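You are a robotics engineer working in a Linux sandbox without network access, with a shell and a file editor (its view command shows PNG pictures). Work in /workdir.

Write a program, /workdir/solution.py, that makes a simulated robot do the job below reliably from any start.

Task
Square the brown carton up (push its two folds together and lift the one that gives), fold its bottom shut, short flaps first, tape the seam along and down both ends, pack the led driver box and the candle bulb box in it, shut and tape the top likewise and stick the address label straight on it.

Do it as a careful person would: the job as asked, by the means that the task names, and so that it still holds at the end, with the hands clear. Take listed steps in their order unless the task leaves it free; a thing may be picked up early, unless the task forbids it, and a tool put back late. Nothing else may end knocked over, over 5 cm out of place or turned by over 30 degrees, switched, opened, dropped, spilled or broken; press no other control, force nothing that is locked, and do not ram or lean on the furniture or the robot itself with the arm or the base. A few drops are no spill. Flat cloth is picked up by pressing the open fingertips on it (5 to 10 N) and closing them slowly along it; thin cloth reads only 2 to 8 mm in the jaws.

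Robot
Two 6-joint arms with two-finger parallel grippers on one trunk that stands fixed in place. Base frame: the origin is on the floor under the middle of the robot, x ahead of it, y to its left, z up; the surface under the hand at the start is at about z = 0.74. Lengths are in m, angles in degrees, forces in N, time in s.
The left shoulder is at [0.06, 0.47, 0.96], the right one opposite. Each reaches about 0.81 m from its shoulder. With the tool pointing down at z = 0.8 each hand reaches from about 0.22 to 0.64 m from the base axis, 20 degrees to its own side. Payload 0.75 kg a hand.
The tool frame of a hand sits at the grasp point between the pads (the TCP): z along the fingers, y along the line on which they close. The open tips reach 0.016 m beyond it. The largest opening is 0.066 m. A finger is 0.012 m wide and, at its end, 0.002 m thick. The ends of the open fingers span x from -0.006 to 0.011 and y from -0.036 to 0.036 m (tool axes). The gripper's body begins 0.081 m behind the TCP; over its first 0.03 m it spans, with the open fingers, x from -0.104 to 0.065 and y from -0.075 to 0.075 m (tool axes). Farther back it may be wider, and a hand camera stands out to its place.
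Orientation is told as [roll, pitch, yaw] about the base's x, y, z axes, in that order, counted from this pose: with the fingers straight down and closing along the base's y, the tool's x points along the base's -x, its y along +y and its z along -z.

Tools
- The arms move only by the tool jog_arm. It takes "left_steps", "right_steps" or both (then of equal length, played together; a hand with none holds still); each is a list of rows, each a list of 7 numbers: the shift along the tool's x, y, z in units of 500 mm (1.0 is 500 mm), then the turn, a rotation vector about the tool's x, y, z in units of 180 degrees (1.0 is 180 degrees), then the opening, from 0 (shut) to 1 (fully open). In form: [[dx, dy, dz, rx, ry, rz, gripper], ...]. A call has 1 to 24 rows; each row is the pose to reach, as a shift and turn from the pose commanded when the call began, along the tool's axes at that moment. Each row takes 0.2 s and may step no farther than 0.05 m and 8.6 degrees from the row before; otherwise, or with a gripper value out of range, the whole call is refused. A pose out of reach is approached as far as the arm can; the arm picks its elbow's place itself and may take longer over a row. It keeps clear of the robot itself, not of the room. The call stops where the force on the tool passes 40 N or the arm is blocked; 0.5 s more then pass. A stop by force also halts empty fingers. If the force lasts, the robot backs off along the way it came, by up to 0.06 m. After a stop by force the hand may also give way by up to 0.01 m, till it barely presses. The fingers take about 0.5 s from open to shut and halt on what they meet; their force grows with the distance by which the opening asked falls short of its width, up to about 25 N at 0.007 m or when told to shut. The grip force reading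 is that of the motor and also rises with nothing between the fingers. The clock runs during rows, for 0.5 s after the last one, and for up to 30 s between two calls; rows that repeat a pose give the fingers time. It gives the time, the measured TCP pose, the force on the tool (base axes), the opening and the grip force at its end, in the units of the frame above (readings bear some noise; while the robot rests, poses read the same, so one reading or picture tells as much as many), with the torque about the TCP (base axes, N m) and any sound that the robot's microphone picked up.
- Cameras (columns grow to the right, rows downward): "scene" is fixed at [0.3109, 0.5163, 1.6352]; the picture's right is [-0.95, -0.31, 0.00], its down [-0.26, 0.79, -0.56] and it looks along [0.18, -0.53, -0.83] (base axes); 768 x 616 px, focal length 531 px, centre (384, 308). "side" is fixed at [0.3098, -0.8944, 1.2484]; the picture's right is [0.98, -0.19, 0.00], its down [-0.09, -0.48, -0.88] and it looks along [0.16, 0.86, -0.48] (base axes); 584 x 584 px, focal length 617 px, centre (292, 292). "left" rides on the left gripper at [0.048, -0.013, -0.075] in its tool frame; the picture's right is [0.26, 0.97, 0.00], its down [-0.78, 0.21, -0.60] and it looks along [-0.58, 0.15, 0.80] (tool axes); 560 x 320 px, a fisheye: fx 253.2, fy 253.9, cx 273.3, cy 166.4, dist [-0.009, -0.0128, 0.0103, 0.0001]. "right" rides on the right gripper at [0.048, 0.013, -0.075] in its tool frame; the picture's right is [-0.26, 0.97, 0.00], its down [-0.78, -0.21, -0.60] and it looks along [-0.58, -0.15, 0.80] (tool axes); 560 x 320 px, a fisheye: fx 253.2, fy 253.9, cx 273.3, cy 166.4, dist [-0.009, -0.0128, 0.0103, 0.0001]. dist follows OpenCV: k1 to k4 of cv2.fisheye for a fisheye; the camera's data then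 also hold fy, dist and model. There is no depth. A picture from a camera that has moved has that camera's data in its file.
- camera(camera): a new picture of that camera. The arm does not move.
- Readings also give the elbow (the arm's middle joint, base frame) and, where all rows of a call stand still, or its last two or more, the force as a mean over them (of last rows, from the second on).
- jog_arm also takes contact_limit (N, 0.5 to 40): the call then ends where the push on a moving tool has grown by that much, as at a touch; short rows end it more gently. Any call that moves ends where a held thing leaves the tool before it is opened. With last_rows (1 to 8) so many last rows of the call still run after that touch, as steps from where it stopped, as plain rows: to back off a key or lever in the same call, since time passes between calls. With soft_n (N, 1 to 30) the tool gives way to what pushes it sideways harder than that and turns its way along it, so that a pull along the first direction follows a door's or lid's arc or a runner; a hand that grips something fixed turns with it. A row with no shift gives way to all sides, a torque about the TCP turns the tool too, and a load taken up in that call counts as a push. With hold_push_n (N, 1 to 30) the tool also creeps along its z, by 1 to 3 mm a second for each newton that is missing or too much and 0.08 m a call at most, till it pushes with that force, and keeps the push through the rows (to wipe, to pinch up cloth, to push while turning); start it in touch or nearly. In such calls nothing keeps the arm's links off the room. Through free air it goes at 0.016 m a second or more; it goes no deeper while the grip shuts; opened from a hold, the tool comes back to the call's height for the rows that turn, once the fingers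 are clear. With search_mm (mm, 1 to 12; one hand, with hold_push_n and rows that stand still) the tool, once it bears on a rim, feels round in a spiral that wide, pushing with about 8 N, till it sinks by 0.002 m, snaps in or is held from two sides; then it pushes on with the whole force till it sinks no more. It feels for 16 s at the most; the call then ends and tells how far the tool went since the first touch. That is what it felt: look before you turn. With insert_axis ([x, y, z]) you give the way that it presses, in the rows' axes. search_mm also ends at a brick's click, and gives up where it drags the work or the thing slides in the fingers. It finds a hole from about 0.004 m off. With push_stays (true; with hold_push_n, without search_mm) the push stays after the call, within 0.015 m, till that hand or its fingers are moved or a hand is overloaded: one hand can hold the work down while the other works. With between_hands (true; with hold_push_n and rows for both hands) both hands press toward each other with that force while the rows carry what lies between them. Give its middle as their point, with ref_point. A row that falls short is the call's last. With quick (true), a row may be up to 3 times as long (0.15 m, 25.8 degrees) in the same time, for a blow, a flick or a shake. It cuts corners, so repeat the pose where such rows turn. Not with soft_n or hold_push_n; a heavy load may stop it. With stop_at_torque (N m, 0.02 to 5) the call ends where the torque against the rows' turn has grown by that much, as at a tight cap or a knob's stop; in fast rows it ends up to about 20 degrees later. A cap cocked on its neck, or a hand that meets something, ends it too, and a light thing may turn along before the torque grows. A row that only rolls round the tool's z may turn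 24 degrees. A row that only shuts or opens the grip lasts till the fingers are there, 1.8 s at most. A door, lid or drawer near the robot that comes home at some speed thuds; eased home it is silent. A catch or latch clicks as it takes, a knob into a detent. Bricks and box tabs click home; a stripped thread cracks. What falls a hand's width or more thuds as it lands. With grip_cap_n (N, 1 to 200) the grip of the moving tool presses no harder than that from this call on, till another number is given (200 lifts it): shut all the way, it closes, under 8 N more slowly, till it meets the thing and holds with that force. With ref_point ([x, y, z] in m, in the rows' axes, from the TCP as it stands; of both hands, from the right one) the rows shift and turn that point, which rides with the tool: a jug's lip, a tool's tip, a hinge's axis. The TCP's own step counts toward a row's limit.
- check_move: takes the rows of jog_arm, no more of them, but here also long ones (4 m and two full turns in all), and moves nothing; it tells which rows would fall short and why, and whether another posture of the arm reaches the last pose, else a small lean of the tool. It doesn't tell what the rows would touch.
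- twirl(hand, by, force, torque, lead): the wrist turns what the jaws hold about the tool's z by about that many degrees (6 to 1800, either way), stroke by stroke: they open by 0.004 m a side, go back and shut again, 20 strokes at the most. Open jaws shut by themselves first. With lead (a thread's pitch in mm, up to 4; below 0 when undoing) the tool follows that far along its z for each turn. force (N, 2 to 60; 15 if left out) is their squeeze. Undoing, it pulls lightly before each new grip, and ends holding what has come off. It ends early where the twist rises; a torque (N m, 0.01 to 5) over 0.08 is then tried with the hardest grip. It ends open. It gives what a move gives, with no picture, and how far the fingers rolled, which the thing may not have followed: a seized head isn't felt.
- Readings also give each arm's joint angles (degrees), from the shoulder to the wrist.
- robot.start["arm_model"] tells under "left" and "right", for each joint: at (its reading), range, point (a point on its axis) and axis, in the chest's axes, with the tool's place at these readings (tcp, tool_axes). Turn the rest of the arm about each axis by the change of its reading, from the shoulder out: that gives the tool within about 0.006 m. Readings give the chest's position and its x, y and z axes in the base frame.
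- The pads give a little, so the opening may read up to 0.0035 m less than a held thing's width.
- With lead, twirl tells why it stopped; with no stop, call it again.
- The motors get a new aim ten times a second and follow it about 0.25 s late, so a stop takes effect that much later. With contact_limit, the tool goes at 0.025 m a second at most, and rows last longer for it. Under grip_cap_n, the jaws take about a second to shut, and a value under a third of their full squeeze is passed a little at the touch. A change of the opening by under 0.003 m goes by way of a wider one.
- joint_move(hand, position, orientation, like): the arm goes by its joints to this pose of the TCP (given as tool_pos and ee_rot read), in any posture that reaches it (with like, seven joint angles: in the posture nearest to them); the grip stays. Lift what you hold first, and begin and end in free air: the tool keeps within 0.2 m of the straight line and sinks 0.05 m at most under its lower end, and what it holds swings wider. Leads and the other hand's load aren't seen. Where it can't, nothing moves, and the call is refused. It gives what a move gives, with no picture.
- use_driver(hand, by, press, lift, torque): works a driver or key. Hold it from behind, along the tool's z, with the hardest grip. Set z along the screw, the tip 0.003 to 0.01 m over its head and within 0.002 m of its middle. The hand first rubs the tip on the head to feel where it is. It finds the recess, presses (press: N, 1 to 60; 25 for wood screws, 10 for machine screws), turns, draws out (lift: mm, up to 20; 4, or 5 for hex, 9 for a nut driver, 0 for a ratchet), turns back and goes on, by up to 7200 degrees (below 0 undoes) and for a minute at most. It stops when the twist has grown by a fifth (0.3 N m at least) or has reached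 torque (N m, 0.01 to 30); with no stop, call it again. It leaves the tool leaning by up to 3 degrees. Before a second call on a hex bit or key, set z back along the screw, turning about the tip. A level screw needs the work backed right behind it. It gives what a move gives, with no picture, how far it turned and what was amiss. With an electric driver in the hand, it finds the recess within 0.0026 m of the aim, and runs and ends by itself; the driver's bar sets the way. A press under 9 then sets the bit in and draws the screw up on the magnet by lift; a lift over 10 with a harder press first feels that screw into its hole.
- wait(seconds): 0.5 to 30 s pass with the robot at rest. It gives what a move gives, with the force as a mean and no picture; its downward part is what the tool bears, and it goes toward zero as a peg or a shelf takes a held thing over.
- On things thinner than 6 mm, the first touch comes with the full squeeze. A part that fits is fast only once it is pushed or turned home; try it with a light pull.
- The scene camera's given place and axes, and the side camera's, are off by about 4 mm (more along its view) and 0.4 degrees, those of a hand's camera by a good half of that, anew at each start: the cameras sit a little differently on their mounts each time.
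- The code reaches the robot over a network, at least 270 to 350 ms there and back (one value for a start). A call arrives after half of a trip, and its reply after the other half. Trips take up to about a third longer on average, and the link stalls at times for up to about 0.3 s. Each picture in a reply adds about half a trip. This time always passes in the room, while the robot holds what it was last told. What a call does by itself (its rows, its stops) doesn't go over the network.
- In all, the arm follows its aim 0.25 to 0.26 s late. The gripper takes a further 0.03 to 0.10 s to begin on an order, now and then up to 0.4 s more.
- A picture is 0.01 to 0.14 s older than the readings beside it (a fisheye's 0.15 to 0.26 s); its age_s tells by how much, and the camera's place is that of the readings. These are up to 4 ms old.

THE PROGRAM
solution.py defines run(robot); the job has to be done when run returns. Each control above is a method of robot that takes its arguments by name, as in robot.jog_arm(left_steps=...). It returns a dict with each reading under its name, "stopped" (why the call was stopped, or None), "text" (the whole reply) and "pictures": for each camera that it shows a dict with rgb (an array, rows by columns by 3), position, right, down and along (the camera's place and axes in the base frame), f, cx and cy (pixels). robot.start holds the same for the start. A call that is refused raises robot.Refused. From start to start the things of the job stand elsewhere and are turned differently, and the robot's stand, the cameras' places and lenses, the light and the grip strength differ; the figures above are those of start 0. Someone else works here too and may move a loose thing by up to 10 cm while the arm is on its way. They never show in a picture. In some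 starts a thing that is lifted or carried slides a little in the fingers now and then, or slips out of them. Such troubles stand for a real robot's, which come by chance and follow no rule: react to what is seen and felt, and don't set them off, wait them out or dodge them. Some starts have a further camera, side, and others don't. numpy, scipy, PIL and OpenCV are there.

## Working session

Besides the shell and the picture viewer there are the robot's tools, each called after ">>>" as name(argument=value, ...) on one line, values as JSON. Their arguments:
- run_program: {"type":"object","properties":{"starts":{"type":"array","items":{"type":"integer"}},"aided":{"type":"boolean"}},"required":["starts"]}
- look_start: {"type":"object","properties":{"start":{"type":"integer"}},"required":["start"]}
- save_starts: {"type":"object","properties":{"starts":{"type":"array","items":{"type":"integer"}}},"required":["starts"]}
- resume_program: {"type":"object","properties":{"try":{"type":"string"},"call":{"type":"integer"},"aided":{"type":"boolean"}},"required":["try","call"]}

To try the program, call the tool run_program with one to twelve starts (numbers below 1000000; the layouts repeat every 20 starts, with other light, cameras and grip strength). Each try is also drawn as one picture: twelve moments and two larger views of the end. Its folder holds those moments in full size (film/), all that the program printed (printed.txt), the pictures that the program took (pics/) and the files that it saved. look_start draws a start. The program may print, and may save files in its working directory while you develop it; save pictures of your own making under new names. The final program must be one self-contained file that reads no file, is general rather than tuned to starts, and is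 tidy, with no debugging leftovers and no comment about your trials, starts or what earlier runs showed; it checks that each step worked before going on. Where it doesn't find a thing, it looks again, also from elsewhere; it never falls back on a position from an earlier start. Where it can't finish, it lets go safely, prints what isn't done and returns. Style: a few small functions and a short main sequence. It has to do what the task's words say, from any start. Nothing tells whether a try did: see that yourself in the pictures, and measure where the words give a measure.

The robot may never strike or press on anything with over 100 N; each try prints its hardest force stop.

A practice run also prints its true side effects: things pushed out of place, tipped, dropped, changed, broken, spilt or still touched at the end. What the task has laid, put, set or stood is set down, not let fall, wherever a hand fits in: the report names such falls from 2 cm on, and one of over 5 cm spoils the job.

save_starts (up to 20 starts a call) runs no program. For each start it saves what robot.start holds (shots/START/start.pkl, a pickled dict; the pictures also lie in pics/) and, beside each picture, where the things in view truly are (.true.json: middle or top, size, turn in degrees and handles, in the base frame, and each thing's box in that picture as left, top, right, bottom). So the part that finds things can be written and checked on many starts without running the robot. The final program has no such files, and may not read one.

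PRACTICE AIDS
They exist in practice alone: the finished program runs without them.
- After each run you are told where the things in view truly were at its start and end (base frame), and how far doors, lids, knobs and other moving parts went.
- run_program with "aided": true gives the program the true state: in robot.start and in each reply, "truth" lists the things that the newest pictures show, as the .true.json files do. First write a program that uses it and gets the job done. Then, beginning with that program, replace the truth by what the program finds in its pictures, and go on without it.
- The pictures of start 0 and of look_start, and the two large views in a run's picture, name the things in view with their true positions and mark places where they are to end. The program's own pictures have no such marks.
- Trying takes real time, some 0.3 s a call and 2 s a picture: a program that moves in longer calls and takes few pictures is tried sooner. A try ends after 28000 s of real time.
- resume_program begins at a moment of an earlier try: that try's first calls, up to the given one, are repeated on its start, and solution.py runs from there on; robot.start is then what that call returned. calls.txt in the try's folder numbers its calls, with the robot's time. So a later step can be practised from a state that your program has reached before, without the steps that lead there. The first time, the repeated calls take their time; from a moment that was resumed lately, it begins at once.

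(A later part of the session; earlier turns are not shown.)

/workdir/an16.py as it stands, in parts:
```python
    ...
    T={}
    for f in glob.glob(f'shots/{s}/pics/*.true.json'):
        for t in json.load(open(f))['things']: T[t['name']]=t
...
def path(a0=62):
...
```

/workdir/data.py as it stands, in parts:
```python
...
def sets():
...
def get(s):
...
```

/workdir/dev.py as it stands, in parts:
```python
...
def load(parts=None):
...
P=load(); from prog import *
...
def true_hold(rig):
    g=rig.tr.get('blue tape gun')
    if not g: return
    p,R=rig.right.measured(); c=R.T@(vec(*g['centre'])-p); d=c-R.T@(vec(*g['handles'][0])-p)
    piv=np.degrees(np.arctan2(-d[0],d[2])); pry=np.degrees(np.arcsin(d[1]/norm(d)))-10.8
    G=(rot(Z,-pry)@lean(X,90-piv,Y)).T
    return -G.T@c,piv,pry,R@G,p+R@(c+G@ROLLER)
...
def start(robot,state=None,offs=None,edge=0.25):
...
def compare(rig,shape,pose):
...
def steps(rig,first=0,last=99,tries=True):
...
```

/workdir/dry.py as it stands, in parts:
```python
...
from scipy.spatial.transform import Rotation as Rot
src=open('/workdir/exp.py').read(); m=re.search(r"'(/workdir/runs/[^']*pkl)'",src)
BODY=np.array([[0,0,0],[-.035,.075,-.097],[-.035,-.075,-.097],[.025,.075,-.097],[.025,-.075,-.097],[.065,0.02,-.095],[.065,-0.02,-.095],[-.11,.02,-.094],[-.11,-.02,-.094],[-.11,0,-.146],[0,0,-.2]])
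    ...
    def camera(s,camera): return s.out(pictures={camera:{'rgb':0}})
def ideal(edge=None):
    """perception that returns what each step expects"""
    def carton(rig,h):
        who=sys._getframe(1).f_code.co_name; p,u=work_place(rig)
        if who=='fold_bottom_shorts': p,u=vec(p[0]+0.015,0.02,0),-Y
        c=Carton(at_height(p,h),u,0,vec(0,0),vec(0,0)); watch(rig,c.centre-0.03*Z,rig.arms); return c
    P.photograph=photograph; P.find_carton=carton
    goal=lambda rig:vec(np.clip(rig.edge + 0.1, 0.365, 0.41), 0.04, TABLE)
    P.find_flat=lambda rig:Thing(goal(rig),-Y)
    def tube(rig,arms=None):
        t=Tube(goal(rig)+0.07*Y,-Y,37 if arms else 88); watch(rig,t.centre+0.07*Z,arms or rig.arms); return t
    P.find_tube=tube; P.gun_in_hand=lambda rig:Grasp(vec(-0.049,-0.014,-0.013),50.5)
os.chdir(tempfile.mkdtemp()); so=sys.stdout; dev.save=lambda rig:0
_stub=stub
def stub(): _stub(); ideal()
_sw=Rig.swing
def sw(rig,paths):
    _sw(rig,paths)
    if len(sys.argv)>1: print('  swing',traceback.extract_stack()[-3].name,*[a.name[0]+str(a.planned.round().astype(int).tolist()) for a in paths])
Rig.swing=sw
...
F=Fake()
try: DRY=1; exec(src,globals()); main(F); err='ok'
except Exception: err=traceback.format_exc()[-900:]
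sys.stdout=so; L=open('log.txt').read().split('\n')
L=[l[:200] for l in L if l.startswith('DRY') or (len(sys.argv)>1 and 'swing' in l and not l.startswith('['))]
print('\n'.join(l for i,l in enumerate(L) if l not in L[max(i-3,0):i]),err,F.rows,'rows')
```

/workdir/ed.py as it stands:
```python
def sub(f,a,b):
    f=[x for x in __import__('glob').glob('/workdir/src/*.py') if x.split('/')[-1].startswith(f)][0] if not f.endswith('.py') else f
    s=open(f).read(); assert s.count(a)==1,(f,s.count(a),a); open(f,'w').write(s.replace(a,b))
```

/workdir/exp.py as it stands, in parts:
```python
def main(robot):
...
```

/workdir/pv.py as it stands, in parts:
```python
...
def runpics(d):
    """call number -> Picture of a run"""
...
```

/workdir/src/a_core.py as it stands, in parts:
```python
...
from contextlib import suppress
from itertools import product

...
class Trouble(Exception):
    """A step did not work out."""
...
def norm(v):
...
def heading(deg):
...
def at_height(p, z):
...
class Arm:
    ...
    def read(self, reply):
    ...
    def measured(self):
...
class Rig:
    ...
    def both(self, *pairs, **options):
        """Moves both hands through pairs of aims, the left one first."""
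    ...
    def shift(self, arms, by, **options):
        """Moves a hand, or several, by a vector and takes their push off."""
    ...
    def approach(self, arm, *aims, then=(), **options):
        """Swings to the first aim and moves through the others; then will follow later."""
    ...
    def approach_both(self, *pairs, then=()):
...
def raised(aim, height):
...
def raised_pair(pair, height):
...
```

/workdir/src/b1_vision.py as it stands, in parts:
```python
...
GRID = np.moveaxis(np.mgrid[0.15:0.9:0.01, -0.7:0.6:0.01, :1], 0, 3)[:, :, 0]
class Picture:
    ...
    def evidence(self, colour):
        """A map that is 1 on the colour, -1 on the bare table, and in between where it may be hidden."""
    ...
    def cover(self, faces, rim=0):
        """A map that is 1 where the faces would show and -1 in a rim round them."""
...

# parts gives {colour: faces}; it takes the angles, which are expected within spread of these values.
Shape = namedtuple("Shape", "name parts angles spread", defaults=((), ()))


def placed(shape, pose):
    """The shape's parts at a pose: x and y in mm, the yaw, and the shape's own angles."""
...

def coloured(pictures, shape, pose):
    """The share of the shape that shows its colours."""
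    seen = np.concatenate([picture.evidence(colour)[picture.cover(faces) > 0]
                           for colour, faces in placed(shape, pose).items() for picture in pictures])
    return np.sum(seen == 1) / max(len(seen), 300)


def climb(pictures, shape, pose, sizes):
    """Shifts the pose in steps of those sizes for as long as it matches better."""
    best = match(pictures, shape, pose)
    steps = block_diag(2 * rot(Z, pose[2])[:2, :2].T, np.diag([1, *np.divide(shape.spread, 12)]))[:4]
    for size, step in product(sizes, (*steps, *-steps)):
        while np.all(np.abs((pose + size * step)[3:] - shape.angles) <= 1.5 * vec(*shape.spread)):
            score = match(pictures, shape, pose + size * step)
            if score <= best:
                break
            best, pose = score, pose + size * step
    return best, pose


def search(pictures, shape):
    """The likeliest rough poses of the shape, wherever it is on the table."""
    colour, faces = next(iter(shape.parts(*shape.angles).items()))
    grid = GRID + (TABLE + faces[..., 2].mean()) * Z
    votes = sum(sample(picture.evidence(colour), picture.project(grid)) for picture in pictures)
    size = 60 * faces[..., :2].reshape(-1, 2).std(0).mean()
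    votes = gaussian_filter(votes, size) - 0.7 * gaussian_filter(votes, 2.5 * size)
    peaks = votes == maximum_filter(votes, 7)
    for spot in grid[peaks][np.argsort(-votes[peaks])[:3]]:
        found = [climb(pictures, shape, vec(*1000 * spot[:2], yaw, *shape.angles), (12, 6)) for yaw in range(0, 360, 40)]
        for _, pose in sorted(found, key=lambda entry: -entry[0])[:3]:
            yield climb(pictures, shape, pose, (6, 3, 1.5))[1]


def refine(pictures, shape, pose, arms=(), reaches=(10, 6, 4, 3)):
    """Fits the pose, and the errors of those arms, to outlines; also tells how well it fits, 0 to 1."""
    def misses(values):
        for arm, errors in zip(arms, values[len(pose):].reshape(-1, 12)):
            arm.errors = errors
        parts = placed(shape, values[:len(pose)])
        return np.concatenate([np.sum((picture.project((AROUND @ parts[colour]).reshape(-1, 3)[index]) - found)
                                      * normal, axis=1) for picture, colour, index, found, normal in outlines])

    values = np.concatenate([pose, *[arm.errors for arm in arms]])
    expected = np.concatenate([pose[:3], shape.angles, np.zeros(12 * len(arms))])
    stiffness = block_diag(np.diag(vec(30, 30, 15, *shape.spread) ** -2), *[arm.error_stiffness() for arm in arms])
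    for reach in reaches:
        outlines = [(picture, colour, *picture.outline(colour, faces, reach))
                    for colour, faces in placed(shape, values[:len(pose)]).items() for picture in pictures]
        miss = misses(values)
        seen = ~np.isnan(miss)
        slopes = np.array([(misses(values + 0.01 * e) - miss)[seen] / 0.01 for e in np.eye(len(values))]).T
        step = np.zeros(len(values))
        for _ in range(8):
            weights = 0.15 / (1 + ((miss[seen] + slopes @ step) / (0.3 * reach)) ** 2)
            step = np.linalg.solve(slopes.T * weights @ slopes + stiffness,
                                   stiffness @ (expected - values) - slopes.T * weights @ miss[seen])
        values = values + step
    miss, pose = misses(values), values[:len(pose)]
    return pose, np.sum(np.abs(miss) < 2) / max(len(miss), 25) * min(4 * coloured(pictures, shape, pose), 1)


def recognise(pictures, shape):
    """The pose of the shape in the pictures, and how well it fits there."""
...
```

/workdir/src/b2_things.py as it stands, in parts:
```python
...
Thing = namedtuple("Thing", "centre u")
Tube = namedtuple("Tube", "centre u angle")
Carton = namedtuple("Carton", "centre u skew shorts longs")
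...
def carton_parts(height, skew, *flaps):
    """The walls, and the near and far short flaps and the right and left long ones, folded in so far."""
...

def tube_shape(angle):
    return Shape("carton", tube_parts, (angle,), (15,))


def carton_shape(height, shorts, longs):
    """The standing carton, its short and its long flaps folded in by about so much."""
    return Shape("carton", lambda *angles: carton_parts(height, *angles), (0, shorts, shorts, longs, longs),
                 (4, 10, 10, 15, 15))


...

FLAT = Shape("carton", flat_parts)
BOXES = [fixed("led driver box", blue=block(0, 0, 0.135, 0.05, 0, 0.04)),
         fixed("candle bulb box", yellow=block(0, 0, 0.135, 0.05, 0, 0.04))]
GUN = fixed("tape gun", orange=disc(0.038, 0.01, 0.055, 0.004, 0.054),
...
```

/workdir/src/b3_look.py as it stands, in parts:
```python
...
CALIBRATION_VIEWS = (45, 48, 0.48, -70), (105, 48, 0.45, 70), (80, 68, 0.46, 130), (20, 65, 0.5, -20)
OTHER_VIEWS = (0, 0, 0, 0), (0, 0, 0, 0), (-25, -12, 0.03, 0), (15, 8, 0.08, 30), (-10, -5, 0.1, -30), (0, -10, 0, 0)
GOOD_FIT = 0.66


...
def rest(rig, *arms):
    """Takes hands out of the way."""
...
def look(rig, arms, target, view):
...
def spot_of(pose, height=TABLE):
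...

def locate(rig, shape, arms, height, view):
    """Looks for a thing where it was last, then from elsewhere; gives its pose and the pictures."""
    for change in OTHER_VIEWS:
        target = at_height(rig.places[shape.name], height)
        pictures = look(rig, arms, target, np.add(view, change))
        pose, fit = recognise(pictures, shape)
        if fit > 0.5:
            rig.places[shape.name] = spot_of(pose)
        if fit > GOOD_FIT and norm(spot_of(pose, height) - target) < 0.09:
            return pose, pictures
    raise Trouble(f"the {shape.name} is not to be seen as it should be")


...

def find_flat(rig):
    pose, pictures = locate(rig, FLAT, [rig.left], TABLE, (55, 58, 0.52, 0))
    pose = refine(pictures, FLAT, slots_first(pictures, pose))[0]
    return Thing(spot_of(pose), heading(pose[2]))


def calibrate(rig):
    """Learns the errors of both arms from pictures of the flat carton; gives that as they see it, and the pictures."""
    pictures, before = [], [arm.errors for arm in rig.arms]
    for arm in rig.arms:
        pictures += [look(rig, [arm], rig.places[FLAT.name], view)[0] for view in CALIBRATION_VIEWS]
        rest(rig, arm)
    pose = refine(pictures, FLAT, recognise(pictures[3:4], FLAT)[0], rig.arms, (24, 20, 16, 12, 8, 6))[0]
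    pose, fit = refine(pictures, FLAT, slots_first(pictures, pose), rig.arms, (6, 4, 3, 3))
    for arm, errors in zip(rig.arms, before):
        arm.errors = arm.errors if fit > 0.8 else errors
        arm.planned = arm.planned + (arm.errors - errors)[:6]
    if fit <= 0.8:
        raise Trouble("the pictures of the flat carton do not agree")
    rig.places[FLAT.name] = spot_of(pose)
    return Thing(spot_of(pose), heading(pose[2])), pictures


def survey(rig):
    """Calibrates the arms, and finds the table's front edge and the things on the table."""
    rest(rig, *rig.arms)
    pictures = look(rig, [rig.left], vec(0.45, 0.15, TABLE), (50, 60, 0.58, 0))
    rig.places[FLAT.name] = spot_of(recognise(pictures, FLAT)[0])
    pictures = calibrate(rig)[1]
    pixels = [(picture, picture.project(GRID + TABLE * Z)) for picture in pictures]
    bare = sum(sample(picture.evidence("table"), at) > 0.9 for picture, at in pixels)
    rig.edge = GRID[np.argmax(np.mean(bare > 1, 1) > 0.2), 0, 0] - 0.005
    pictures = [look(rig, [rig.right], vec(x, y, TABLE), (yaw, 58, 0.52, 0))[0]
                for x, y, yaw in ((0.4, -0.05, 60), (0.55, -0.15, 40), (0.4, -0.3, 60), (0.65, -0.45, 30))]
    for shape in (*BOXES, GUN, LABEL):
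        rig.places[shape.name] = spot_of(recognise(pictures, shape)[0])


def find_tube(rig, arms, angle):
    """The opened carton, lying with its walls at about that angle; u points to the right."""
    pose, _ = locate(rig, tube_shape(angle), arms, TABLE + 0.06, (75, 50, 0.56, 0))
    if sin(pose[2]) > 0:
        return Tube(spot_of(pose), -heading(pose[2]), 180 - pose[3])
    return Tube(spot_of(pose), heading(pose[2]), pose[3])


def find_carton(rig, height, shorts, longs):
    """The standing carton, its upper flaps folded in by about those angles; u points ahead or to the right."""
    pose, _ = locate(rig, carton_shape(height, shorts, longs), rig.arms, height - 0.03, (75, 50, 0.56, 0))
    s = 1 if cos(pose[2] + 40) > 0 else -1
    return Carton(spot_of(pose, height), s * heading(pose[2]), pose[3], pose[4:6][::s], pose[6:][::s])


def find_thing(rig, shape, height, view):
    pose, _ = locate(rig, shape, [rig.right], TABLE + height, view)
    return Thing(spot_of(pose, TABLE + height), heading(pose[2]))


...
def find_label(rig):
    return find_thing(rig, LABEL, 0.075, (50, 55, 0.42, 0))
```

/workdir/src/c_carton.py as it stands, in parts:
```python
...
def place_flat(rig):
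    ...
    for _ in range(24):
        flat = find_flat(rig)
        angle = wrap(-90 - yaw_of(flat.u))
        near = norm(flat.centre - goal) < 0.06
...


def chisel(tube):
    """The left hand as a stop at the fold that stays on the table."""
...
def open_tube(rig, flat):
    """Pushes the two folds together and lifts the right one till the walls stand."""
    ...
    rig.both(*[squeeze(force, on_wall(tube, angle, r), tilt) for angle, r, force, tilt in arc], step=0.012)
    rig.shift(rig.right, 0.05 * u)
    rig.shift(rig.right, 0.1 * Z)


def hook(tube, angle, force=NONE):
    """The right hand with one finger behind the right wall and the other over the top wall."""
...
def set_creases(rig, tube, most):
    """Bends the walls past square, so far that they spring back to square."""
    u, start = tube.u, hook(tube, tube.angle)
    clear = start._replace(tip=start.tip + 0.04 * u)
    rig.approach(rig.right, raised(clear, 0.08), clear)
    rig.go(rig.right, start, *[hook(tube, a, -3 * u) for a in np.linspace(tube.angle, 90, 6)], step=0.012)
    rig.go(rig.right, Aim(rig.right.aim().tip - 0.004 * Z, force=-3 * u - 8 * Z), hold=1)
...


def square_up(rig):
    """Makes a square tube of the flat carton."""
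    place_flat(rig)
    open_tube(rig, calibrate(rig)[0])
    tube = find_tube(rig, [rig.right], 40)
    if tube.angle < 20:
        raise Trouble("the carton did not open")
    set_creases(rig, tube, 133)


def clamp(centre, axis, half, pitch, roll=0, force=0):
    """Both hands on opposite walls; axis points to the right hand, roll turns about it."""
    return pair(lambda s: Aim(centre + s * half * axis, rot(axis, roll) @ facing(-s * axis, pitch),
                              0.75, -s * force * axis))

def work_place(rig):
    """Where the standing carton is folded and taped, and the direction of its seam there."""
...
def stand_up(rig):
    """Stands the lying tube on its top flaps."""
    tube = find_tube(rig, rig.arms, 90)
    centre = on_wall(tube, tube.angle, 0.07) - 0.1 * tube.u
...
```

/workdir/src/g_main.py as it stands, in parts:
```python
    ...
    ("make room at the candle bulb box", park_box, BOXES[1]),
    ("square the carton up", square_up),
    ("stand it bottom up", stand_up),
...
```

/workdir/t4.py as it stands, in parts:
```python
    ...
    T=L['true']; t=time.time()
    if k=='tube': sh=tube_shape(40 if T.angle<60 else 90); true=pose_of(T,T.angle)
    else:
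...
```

View /workdir/v/a.png

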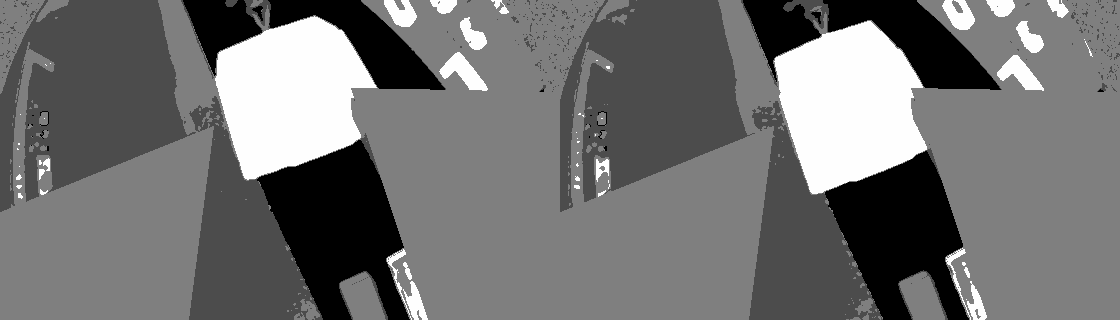

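```bash
cd /workdir; cat > /tmp/e.py <<'E'
from ed import sub
f='/workdir/src/b1_vision.py'
sub(f,'''    grid = GRID + (TABLE + faces[..., 2].mean()) * Z
''','''    middle = faces.mean((0, 1))
    grid = GRID + (TABLE + middle[2]) * Z
''')
sub(f,'''        found = [climb(pictures, shape, vec(*1000 * spot[:2], yaw, *shape.angles), (12, 6)) for yaw in range(0, 360, 40)]
        for _, pose in sorted(found, key=lambda entry: -entry[0])[:3]:
            yield climb(pictures, shape, pose, (6, 3, 1.5))[1]
''','''        starts = [vec(*1000 * (spot - rot(Z, yaw) @ middle)[:2], yaw, *shape.angles) for yaw in range(0, 360, 24)]
        found = [climb(pictures, shape, pose, (10, 6)) for pose in starts]
        for _, pose in sorted(found, key=lambda entry: -entry[0])[:4]:
            yield climb(pictures, shape, pose, (6, 3, 3, 1.5))[1]
''')
sub(f,'''    """The share of the shape that shows its colours."""
    seen = np.concatenate([picture.evidence(colour)[picture.cover(faces) > 0]
                           for colour, faces in placed(shape, pose).items() for picture in pictures])
    return np.sum(seen == 1) / max(len(seen), 300)
''','''    """Whether the shape shows its colours: 1 if it does, less if they are scant."""
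    seen = np.concatenate([picture.evidence(colour)[picture.cover(faces) * picture.free > 0]
                           for colour, faces in placed(shape, pose).items() for picture in pictures])
    return np.clip(min(5 * np.sum(seen == 1), 1.8 * np.sum(seen)) / max(len(seen), 300), 0, 1)
''')
sub(f,'min(4 * coloured(pictures, shape, pose), 1)','coloured(pictures, shape, pose)')
E
python3 /tmp/e.py; python3 - <<'E'
from pv import *
R=runpics('079'); sh=tube_shape(40)
for n in (162,164,166,168,172,176,241,322,324,326,328):
    p=R[n]; t=time.time(); po,q=recognise([p],sh); print(n,round(q,2),compare(p.rig,sh,po),'%.1fs'%(time.time()-t))
E
python3 t5.py; python3 t4.py | cut -c1-150
```

```text
162 0.91 true [386, 110, -96, 33] err [-2, -1, 0] ang [34] 0.5s
164 0.9 true [386, 110, -96, 33] err [4, -5, 0] ang [43] 0.5s
166 0.28 true [386, 110, -96, 33] err [367, -5, -78] ang [56] 0.6s
168 0.92 true [386, 110, -96, 33] err [0, -5, -1] ang [34] 0.5s
172 0.94 true [386, 110, -96, 33] err [-1, 0, 0] ang [36] 0.5s
176 0.66 true [386, 110, -96, 33] err [34, -56, -89] ang [11] 0.5s
241 0.87 true [377, 117, -96, 22] err [-2, 1, -1] ang [24] 0.5s
322 0.94 true [376, 108, -94, 20] err [-2, 1, -1] ang [22] 0.5s
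324 0.88 true [376, 108, -94, 20] err [2, 6, -1] ang [24] 0.6s
326 0.64 true [376, 108, -94, 20] err [-21, -117, 2] ang [40] 0.6s
328 0.68 true [376, 108, -94, 20] err [19, -104, -89] ang [76] 0.5s
2 lab [-0.2 -0.1  0.3] q0.55 | 2 gun [-1.5  2.   0.5] q0.91 | 4 led [-1.   1.2 -0.4] q0.78 | 4 lab [-0.1  1.  -1.5] q0.76 | 4 gun [-1.8 -1.8 -0.7] q0.84 | 5 led [-4.8 -3.  -1.5] q0.92 | 7 can [-0.2  0.8 -0.5] q0.53 | 7 lab [-1.5  4.   0.1] q0.80 | 7 gun [0.6 6.  0.1] q0.93 | 8 led [4.5 3.7 0.7] q0.96 | 18 can [-0.3  1.9 -0.1] q0.76 | 18 lab [-0.2  0.8 -0.8] q0.82 | 18 gun [ 0.3 -1.8  0.1] q0.91 | 054 47_tube [31.] [ 0.  2. -1.  0.] [ 0.2  2.1 -0.8  0.3] q0.91 0.7s
054 61_tube [82.] [ 1. -1. -0. -0.] [ 0.7 -0.8 -0.3 -0.1] q0.88 1.1s
054 72_carton [ 0.  0. -0.  0.  0.] [ 1. -1. -0. -0.] [ 0.7 -0.7 -0.1 -0.1  0.5 -0.3  0.3  0.4] q0.89 1.6s
054 86_carton [ -2. 103. 103.   0.  -2.] [ 1. -1.  0. -0.] [  1.5  -1.2   0.3  -0.1 -12.9 -12.8  -0.3   3.3] q0.92 1.6s
054 96_carton [ -3. 103. 103.  46.  46.] [ 1. -0. -1.  0.] [  1.3  -0.1  -0.6   0.3 -12.8 -12.8   1.3   1.6] q0.89 1.7s
073 147_carton [ -3. 103. 103.  91.  90.] [ 2. -2. -0.  0.] [  1.6  -1.5  -0.3   0.3 -12.8 -12.8  -0.7  -0.5] q0.89 1.6s
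073 161_carton [-3. -0.  0.  1. -0.] [ 1. -1.  0.  5.] [ 1.2 -0.7  0.   5.2 -0.7  1.6 -0.3  2.6] q0.92 1.7s
073 171_carton [ -3.  -0.   0. -35. -35.] [ 1. -1. -0.  5.] [ 1.  -0.8 -0.2  5.   1.6  1.9  0.1  1.8] q0.88 1.7s
073 187_carton [ -3.  -0.   0. -34. -34.] [ 1. -1. -0.  5.] [ 1.3 -0.6 -0.3  5.1  1.8  1.5 -0.1  2.1] q0.87 1.6s
073 204_carton [ -3.  -0.   0. -34. -34.] [ 1. -0. -0.  5.] [ 1.2 -0.4 -0.3  4.9  1.5  1.4 -0.3  2.3] q0.88 1.5s
073 227_carton [-3. 94. 88. 53. 46.] [ 1. -1. -0.  6.] [ 1.2 -1.2 -0.2  5.8 -4.5  1.5 -4.8 11.6] q0.92 1.5s
073 239_carton [-3. 94. 88. 53. 46.] [ 1. -1. -0.  5.] [ 1.1 -0.6 -0.1  5.5 -4.5  1.5 -5.1 11.5] q0.95 1.6s
076 286_carton [-3. 92. 90. 90. 90.] [ 1. -0.  0.  6.] [ 0.6 -0.1  0.1  6.2 -2.3  0.   0.4 -0.2] q0.87 1.6s
```

```bash
cd /workdir; cat > /tmp/e.py <<'E'
from ed import sub
f='/workdir/src/b3_look.py'
sub(f,'''OTHER_VIEWS = (0, 0, 0, 0), (0, 0, 0, 0), (-25, -12, 0.03, 0), (15, 8, 0.08, 30), (-10, -5, 0.1, -30), (0, -10, 0, 0)
GOOD_FIT = 0.66
''','''OTHER_VIEWS = (0, 0, 0, 0), (-8, -6, 0.02, 0), (-25, -12, 0.04, 0), (10, 6, 0.08, 40), (-15, -4, 0.1, -40), (0, 0, 0.02, 0)
''')
sub(f,'def locate(rig, shape, arms, height, view):','def locate(rig, shape, arms, height, view, enough=0.75):')
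sub(f,'''        if fit > 0.5:
            rig.places[shape.name] = spot_of(pose)
        if fit > GOOD_FIT and norm(spot_of(pose, height) - target) < 0.09:
            return pose, pictures
''','''        if fit > enough:
            rig.places[shape.name] = spot_of(pose)
            if norm(spot_of(pose, height) - target) < 0.11:
                return pose, pictures
''')
sub(f,'''def find_flat(rig):
    pose, pictures = locate(rig, FLAT, [rig.left], TABLE, (55, 58, 0.52, 0))
''','''def find_flat(rig, arms):
    pose, pictures = locate(rig, FLAT, arms, TABLE, (62, 54, 0.54, 0), 0.65)
''')
sub(f,'''def find_tube(rig, arms, angle):
    """The opened carton, lying with its walls at about that angle; u points to the right."""
    pose, _ = locate(rig, tube_shape(angle), arms, TABLE + 0.06, (75, 50, 0.56, 0))
''','''def find_tube(rig):
    """The lying carton and the angle at which its walls stand; u points to the right."""
    pose, _ = locate(rig, TUBE, rig.arms, TABLE + 0.05, (68, 50, 0.56, 0))
''')
sub(f,'''def find_thing(rig, shape, height, view):
    pose, _ = locate(rig, shape, [rig.right], TABLE + height, view)''','''def find_thing(rig, shape, height, view, enough=0.7):
    pose, _ = locate(rig, shape, [rig.right], TABLE + height, view, enough)''')
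sub(f,'(50, 55, 0.42, 0))','(50, 55, 0.42, 0), 0.5)')
sub(f,'''; gives that as they see it, and the pictures."""''',''', and returns these."""''')
sub(f,'return Thing(spot_of(pose), heading(pose[2])), pictures','return pictures')
sub(f,'calibrate(rig)[1]','calibrate(rig)')
f='/workdir/src/b2_things.py'
sub(f,'''def tube_shape(angle):
    return Shape("carton", tube_parts, (angle,), (15,))


''','')
sub(f,'''flat_parts)
''','''flat_parts)
TUBE = Shape("carton", tube_parts, (45,), (30,))
''')
sub('c','''        flat = find_flat(rig)
''','''        flat = find_flat(rig, [rig.left])
''')
f='/workdir/src/c_carton.py'; s=open(f).read(); a=s.index('def square_up'); b=s.index('def clamp')
s=s[:a]+'''def square_up(rig):
    """Makes a square tube of the flat carton."""
    for _ in range(5):
        tube = find_tube(rig)
        if abs(tube.angle - 90) < 12:
            return
        if 20 < tube.angle < 90:
            set_creases(rig, tube, 133 if tube.angle < 60 else 140)
        else:
            open_tube(rig, find_flat(rig, rig.arms))
    raise Trouble("the carton does not stay square")


'''+s[b:]; open(f,'w').write(s)
sub('c','find_tube(rig, rig.arms, 90)','find_tube(rig)')
sub('c','''    rig.shift(rig.right, 0.05 * u)
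    rig.shift(rig.right, 0.1 * Z)
''','''    rig.both(*[[Aim(arm.aim().tip - 0.05 * arm.side * u + up * Z, force=NONE) for arm in rig.arms] for up in (0.01, 0.15)])
''')
sub('c','''    u, start = tube.u, hook(tube, tube.angle)
    clear = start._replace(tip=start.tip + 0.04 * u)
    rig.approach(rig.right, raised(clear, 0.08), clear)
''','''    u, stop, start = tube.u, chisel(tube), hook(tube, tube.angle)
    apart = stop._replace(tip=stop.tip - 0.013 * u), start._replace(tip=start.tip + 0.04 * u)
    rig.approach_both(raised_pair(apart, 0.12), raised_pair(apart, 0.012))
    rig.go(rig.left, Aim(apart[0].tip - 0.003 * Z, force=-2 * Z), hold=2)
    rig.go(rig.left, Aim(at_height(stop.tip, rig.left.measured()[0][2]), force=NONE), step=0.006)
''')
sub('g','''    ("square the carton up", square_up),''','''    ("bring the carton between the hands", place_flat),
    ("look at it closely", calibrate),
    ("square it up", square_up),''')
E
python3 /tmp/e.py; python3 - <<'E'
from pv import *
R=runpics('079'); sh=TUBE
for n in (162,168,241,322,122,120):
    p=R[n]; t=time.time(); po,q=recognise([p],sh); print(n,round(q,2),compare(p.rig,sh,po),'%.1fs'%(time.time()-t))
E
cat > dry.py.new <<'E'
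E
python3 - <<'E'
s=open('/workdir/dry.py').read(); a=s.index('def ideal'); b=s.index('os.chdir')
s=s[:a]+'''def ideal(T,edge):
    """perception that returns what each step expects"""
    th=lambda n:Thing(vec(*T[n]['centre']),heading(T[n]['yaw']))
    def survey(rig): rig.edge=edge; rest(rig,*rig.arms); rig.places.update({b.name:th(b.name).centre for b in BOXES}); rig.todo=[2,33,85,85]
    def carton(rig,h,*a):
        who=sys._getframe(1).f_code.co_name; p,u=work_place(rig)
        if who=='fold_bottom_shorts': p,u=vec(p[0]+0.015,0.02,0),-Y
        p,u=getattr(rig,'moved',(p,u))
        c=Carton(at_height(p,h),u,0,vec(0,0),vec(0,0)); P.look(rig,rig.arms,c.centre-0.03*Z,(75,50,.56,0)); return c
    mv=P.move_carton
    def move(rig,c,p,u): mv(rig,c,p,u); rig.moved=p,u
    P.move_carton=move; P.photograph=lambda rig,arm:None; P.find_carton=carton
    goal=lambda rig:vec(np.clip(rig.edge + 0.1, 0.365, 0.41), 0.04, TABLE)
    def flat(rig,arms): P.look(rig,arms,goal(rig),(62,54,.54,0)); return Thing(goal(rig),-Y)
    def tube(rig): t=Tube(goal(rig)+0.07*Y,-Y,rig.todo.pop(0)); P.look(rig,rig.arms,t.centre+0.05*Z,(68,50,.56,0)); return t
    def thing(rig,shape,height,view,enough=0):
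        t=th({'tape gun':'blue tape gun'}.get(shape.name,shape.name))
        if shape in BOXES and norm(rig.places[shape.name]-t.centre)>0.004: t=Thing(rig.places[shape.name],Y)
        P.look(rig,[rig.right],t.centre,view); return t
    P.find_flat=flat; P.find_tube=tube; P.find_thing=thing; P.confirm=lambda rig,arm,shape,t:t
    P.STEPS[:]=[(s[0],{'survey':survey,'calibrate':lambda rig:0}.get(s[1].__name__,s[1]),*s[2:]) for s in P.STEPS]
    if os.path.exists('/workdir/dry_more.py'): exec(open('/workdir/dry_more.py').read(),globals())
'''+s[b:]
s=s.replace("_stub=stub\ndef stub(): _stub(); ideal()\n","LAY=int(sys.argv[1]); L=pickle.load(open('/workdir/LAY.pkl','rb'))[LAY]; ideal(L,L['edge'])\n").replace('len(sys.argv)>1','len(sys.argv)>2')
s=s.replace("try: DRY=1; exec(src,globals()); main(F); err='ok'","try: rig=start(F); steps(rig); err='ok'").replace("""m=re.search(r"'(/workdir/runs/[^']*pkl)'",src)""","m=None")
s=s.replace("if l.startswith('DRY') or","if l.startswith(('DRY','FAILED')) or l[:1].islower() or")
open('/workdir/dry.py','w').write(s)
from pv import *
LAY={}
for s in range(20):
    T={t["name"]:t for f in glob.glob(f"shots/{s}/pics/*.true.json") for t in json.load(open(f))["things"]}; T.update(get(s)[-1]["truth"] if s in sets() else {})
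    T.setdefault('blue tape gun',dict(centre=[0.66,-0.474,0.769],yaw=-3)); T['edge']=0.295 if s in(0,12,17) else 0.195 if s in (1,5,14) else 0.245; LAY[s]=T
pickle.dump(LAY,open('LAY.pkl','wb'))
E
rm dry.py.new; time python3 dry.py 10; python3 dry.py 0
```

```text
162 0.56 true [386, 110, -96, 33] err [88, -98, -89] ang [32] 0.5s
168 0.91 true [386, 110, -96, 33] err [0, -6, -1] ang [34] 0.5s
241 0.58 true [377, 117, -96, 22] err [-62, -112, -2] ang [94] 0.5s
322 0.61 true [376, 108, -94, 20] err [-62, -116, -2] ang [93] 0.5s
122 0.93 true [383, 114, -96, 2] err [-17, -147, 1] ang [5] 0.5s
120 0.89 true [383, 114, -96, 2] err [3, -1, 0] ang [2] 0.5s
DRY: ['stick_far_end', 'roll'] right q4 37 margin 7 stretch 0.507 [56, 13, 77, 154, -44, -2] [55, 13, 84, 168, -38, -3]
DRY: ['stick_far_end', 'roll'] right q4 38 margin 6 stretch 0.506 [55, 13, 84, 168, -38, -3] [60, 10, 78, 157, -45, -5]
DRY: platform right [184 -153 828] turn_over
DRY: platform left [173 117 846] hold_seam
DRY: ['stick_far_end', 'roll'] right q4 26 margin 7 stretch 0.471 [54, 16, 92, 166, -26, 0] [59, 11, 89, 152, -34, 1]
DRY: platform right [183 84 850] lay_label ok 4090 rows
DRY: ['pick_box', 'approach'] right q4 76 margin 19 stretch 0.588 [42, 48, 39, 0, 93, -116] [42, 51, 53, 0, 76, -116]
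DRY: ['stick_far_end', 'roll'] right q4 38 margin 7 stretch 0.509 [51, 14, 82, 167, -38, -3] [56, 11, 77, 156, -45, -5]
DRY: ['lay_tape', 'hold_beside_seam'] left q4 31 margin 3 stretch 0.552 [62, 17, 94, -17, 36, -152] [34, 43, 63, 54, 78, -101]
DRY: ['attempt', 'turn_over'] right q4 10 margin 18 stretch 0.288 [57, 26, 134, 17, -35, 151] [54, -17, 144, 28, -10, 135]
DRY: ['stick_far_end', 'roll'] right q4 26 margin 8 stretch 0.480 [51, 15, 86, 150, -33, 4] [49, 17, 91, 167, -27, -1]
DRY: ['stick_far_end', 'roll'] right q4 27 margin 6 stretch 0.476 [49, 17, 91, 167, -27, -1] [54, 12, 88, 154, -34, 0]
DRY: ['lay_tape', 'hold_beside_seam'] left q4 19 margin 6 stretch 0.539 [62, 23, 100, -23, 26, -145] [34, 48, 66, 56, 73, -108]
DRY: ['move_carton', 'approach_both'] left q4 91 margin 3 stretch 0.565 [23, 53, 55, 69, 97, -92] [25, 67, 53, 70, 91, -103]
DRY: ['turn_for_label', 'move_carton'] left q4 89 margin 3 stretch 0.565 [25, 67, 53, 70, 91, -103] [28, 66, 54, 71, 89, -103]
DRY: ['turn_for_label', 'move_carton'] left q4 66 margin 4 stretch 0.564 [28, 66, 54, 71, 89, -103] [19, 35, 138, 123, 69, -155]
DRY: ['turn_for_label', 'move_carton'] right q4 56 margin 1 stretch 0.573 [44, 36, 132, 158, 62, -157] [37, 69, 49, 79, 74, -96]
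DRY: ['turn_for_label', 'move_carton'] right q4 74 margin 1 stretch 0.573 [37, 69, 49, 79, 74, -96] [34, 67, 52, 78, 76, -98]
DRY: ['turn_for_label', 'move_carton'] right q4 76 margin 3 stretch 0.567 [34, 67, 52, 78, 76, -98] [31, 50, 57, 74, 82, -86] ok 4033 rows
real	0m3.427s
user	0m3.533s
sys	0m0.088s
```

```bash
cd /workdir; cat > /tmp/e.py <<'E'
from ed import sub
f='/workdir/src/b1_vision.py'
sub(f,'''# parts gives {colour: faces}; it takes the angles, which are expected within spread of these values.
Shape = namedtuple("Shape", "name parts angles spread", defaults=((), ()))''','''# parts gives {colour: faces}; it takes the angles, which are expected within spread of these values.
# A search begins at each of the starts: a yaw and the angles.
Shape = namedtuple("Shape", "name parts angles spread starts", defaults=((), (), np.arange(0, 360, 24)[:, None]))''')
sub(f,'''        starts = [vec(*1000 * (spot - rot(Z, yaw) @ middle)[:2], yaw, *shape.angles) for yaw in range(0, 360, 24)]
        found = [climb(pictures, shape, pose, (10, 6)) for pose in starts]
''','''        found = []
        for start in shape.starts:
            shift = spot - placed(shape, vec(0, 0, *start))[colour].mean((0, 1))
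            found.append(climb(pictures, shape, vec(*1000 * shift[:2], *start), (10, 6)))
''')
sub(f,'''    middle = faces.mean((0, 1))
    grid = GRID + (TABLE + middle[2]) * Z
''','''    grid = GRID + (TABLE + faces[..., 2].mean()) * Z
''')
sub(f,'np.divide(shape.spread, 12)','np.ones(len(shape.angles)) * 0.6')
f='/workdir/src/b2_things.py'
sub(f,'(45,), (30,))','(60,), (40,), list(product((-105, -90, -75), (5, 30, 55, 80, 105))))')
sub(f,'''    return Shape("carton", lambda *angles: carton_parts(height, *angles), (0, shorts, shorts, longs, longs),
                 (4, 10, 10, 15, 15))''','''    angles = 0, shorts, shorts, longs, longs
    return Shape("carton", partial(carton_parts, height), angles, (4, 10, 10, 15, 15),
                 [(yaw, *angles) for yaw in range(-115, 46, 20)])''')
sub('a','from itertools import product','from functools import partial\nfrom itertools import product')
f='/workdir/src/b3_look.py'
sub(f,'''    if sin(pose[2]) > 0:
        return Tube(spot_of(pose), -heading(pose[2]), 180 - pose[3])
''','')
sub(f,'''    s = 1 if cos(pose[2] + 40) > 0 else -1
    return Carton(spot_of(pose, height), s * heading(pose[2]), pose[3], pose[4:6][::s], pose[6:][::s])
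''','''    return Carton(spot_of(pose, height), heading(pose[2]), pose[3], pose[4:6], pose[6:])
''')
sub('c','if 20 < tube.angle < 90:','if tube.angle > 20:')
E
python3 /tmp/e.py; python3 - <<'E'
from pv import *
R=runpics('079'); sh=TUBE
for n in (162,168,241,322,122,120):
    p=R[n]; t=time.time(); po,q=recognise([p],sh); print(n,round(q,2),compare(p.rig,sh,po),'%.1fs'%(time.time()-t))
E
sed -i 's/sh=tube_shape(40 if T.angle<60 else 90)/sh=TUBE/' t4.py; python3 t4.py | cut -c1-100 | tail -13
```

```text
162 0.57 true [386, 110, -96, 33] err [-37, -99, 0] ang [79] 0.5s
168 0.92 true [386, 110, -96, 33] err [0, -5, -1] ang [34] 0.5s
241 0.89 true [377, 117, -96, 22] err [-2, 1, -1] ang [24] 0.4s
322 0.94 true [376, 108, -94, 20] err [-2, 1, -1] ang [22] 0.4s
122 0.81 true [383, 114, -96, 2] err [-1, -2, 0] ang [1] 0.4s
120 0.89 true [383, 114, -96, 2] err [3, -1, 0] ang [2] 0.5s
054 47_tube [31.] [ 0.  2. -1.  0.] [ 0.1  2.1 -0.8  0.2] q0.91 0.5s
054 61_tube [82.] [ 1. -1. -0. -0.] [ 0.7 -0.8 -0.3 -0.2] q0.88 0.9s
054 72_carton [ 0.  0. -0.  0.  0.] [ 1. -1. -0. -0.] [ 0.6 -0.7 -0.1 -0.1  0.5 -0.3  0.3  0.4] q0.8
054 86_carton [ -2. 103. 103.   0.  -2.] [ 1. -1.  0. -0.] [  1.5  -1.2   0.3  -0.1 -12.9 -12.8  -0.
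054 96_carton [ -3. 103. 103.  46.  46.] [ 1. -0. -1.  0.] [  1.3  -0.2  -0.5   0.4 -12.8 -12.8   1.
073 147_carton [ -3. 103. 103.  91.  90.] [ 2. -2. -0.  0.] [  1.6  -1.5  -0.3   0.3 -12.8 -12.8  -0
073 161_carton [-3. -0.  0.  1. -0.] [ 1. -1. -0.  5.] [ 1.2 -0.7 -0.   5.2 -0.7  1.6 -0.3  2.6] q0.
073 171_carton [ -3.  -0.   0. -35. -35.] [ 1. -1. -0.  5.] [ 1.  -0.8 -0.2  5.   1.6  1.8  0.2  1.7
073 187_carton [ -3.  -0.   0. -34. -34.] [ 1. -1. -0.  5.] [ 1.2 -0.6 -0.3  5.1  1.9  1.5  0.   1.8
073 204_carton [ -3.  -0.   0. -34. -34.] [ 1. -0. -0.  5.] [ 1.2 -0.4 -0.3  4.8  1.6  1.4 -0.   2.3
073 227_carton [-3. 94. 88. 53. 46.] [ 1. -1. -0.  6.] [ 1.2 -1.2 -0.2  5.8 -4.5  1.5 -4.8 11.5] q0.
073 239_carton [-3. 94. 88. 53. 46.] [ 1. -1. -0.  6.] [ 1.1 -0.6 -0.1  5.5 -4.5  1.5 -5.1 11.5] q0.
076 286_carton [-3. 92. 90. 90. 90.] [ 1. -0.  0.  6.] [ 0.8 -0.2  0.   6.1 -2.3  0.  -0.3 -0.2] q0.
```

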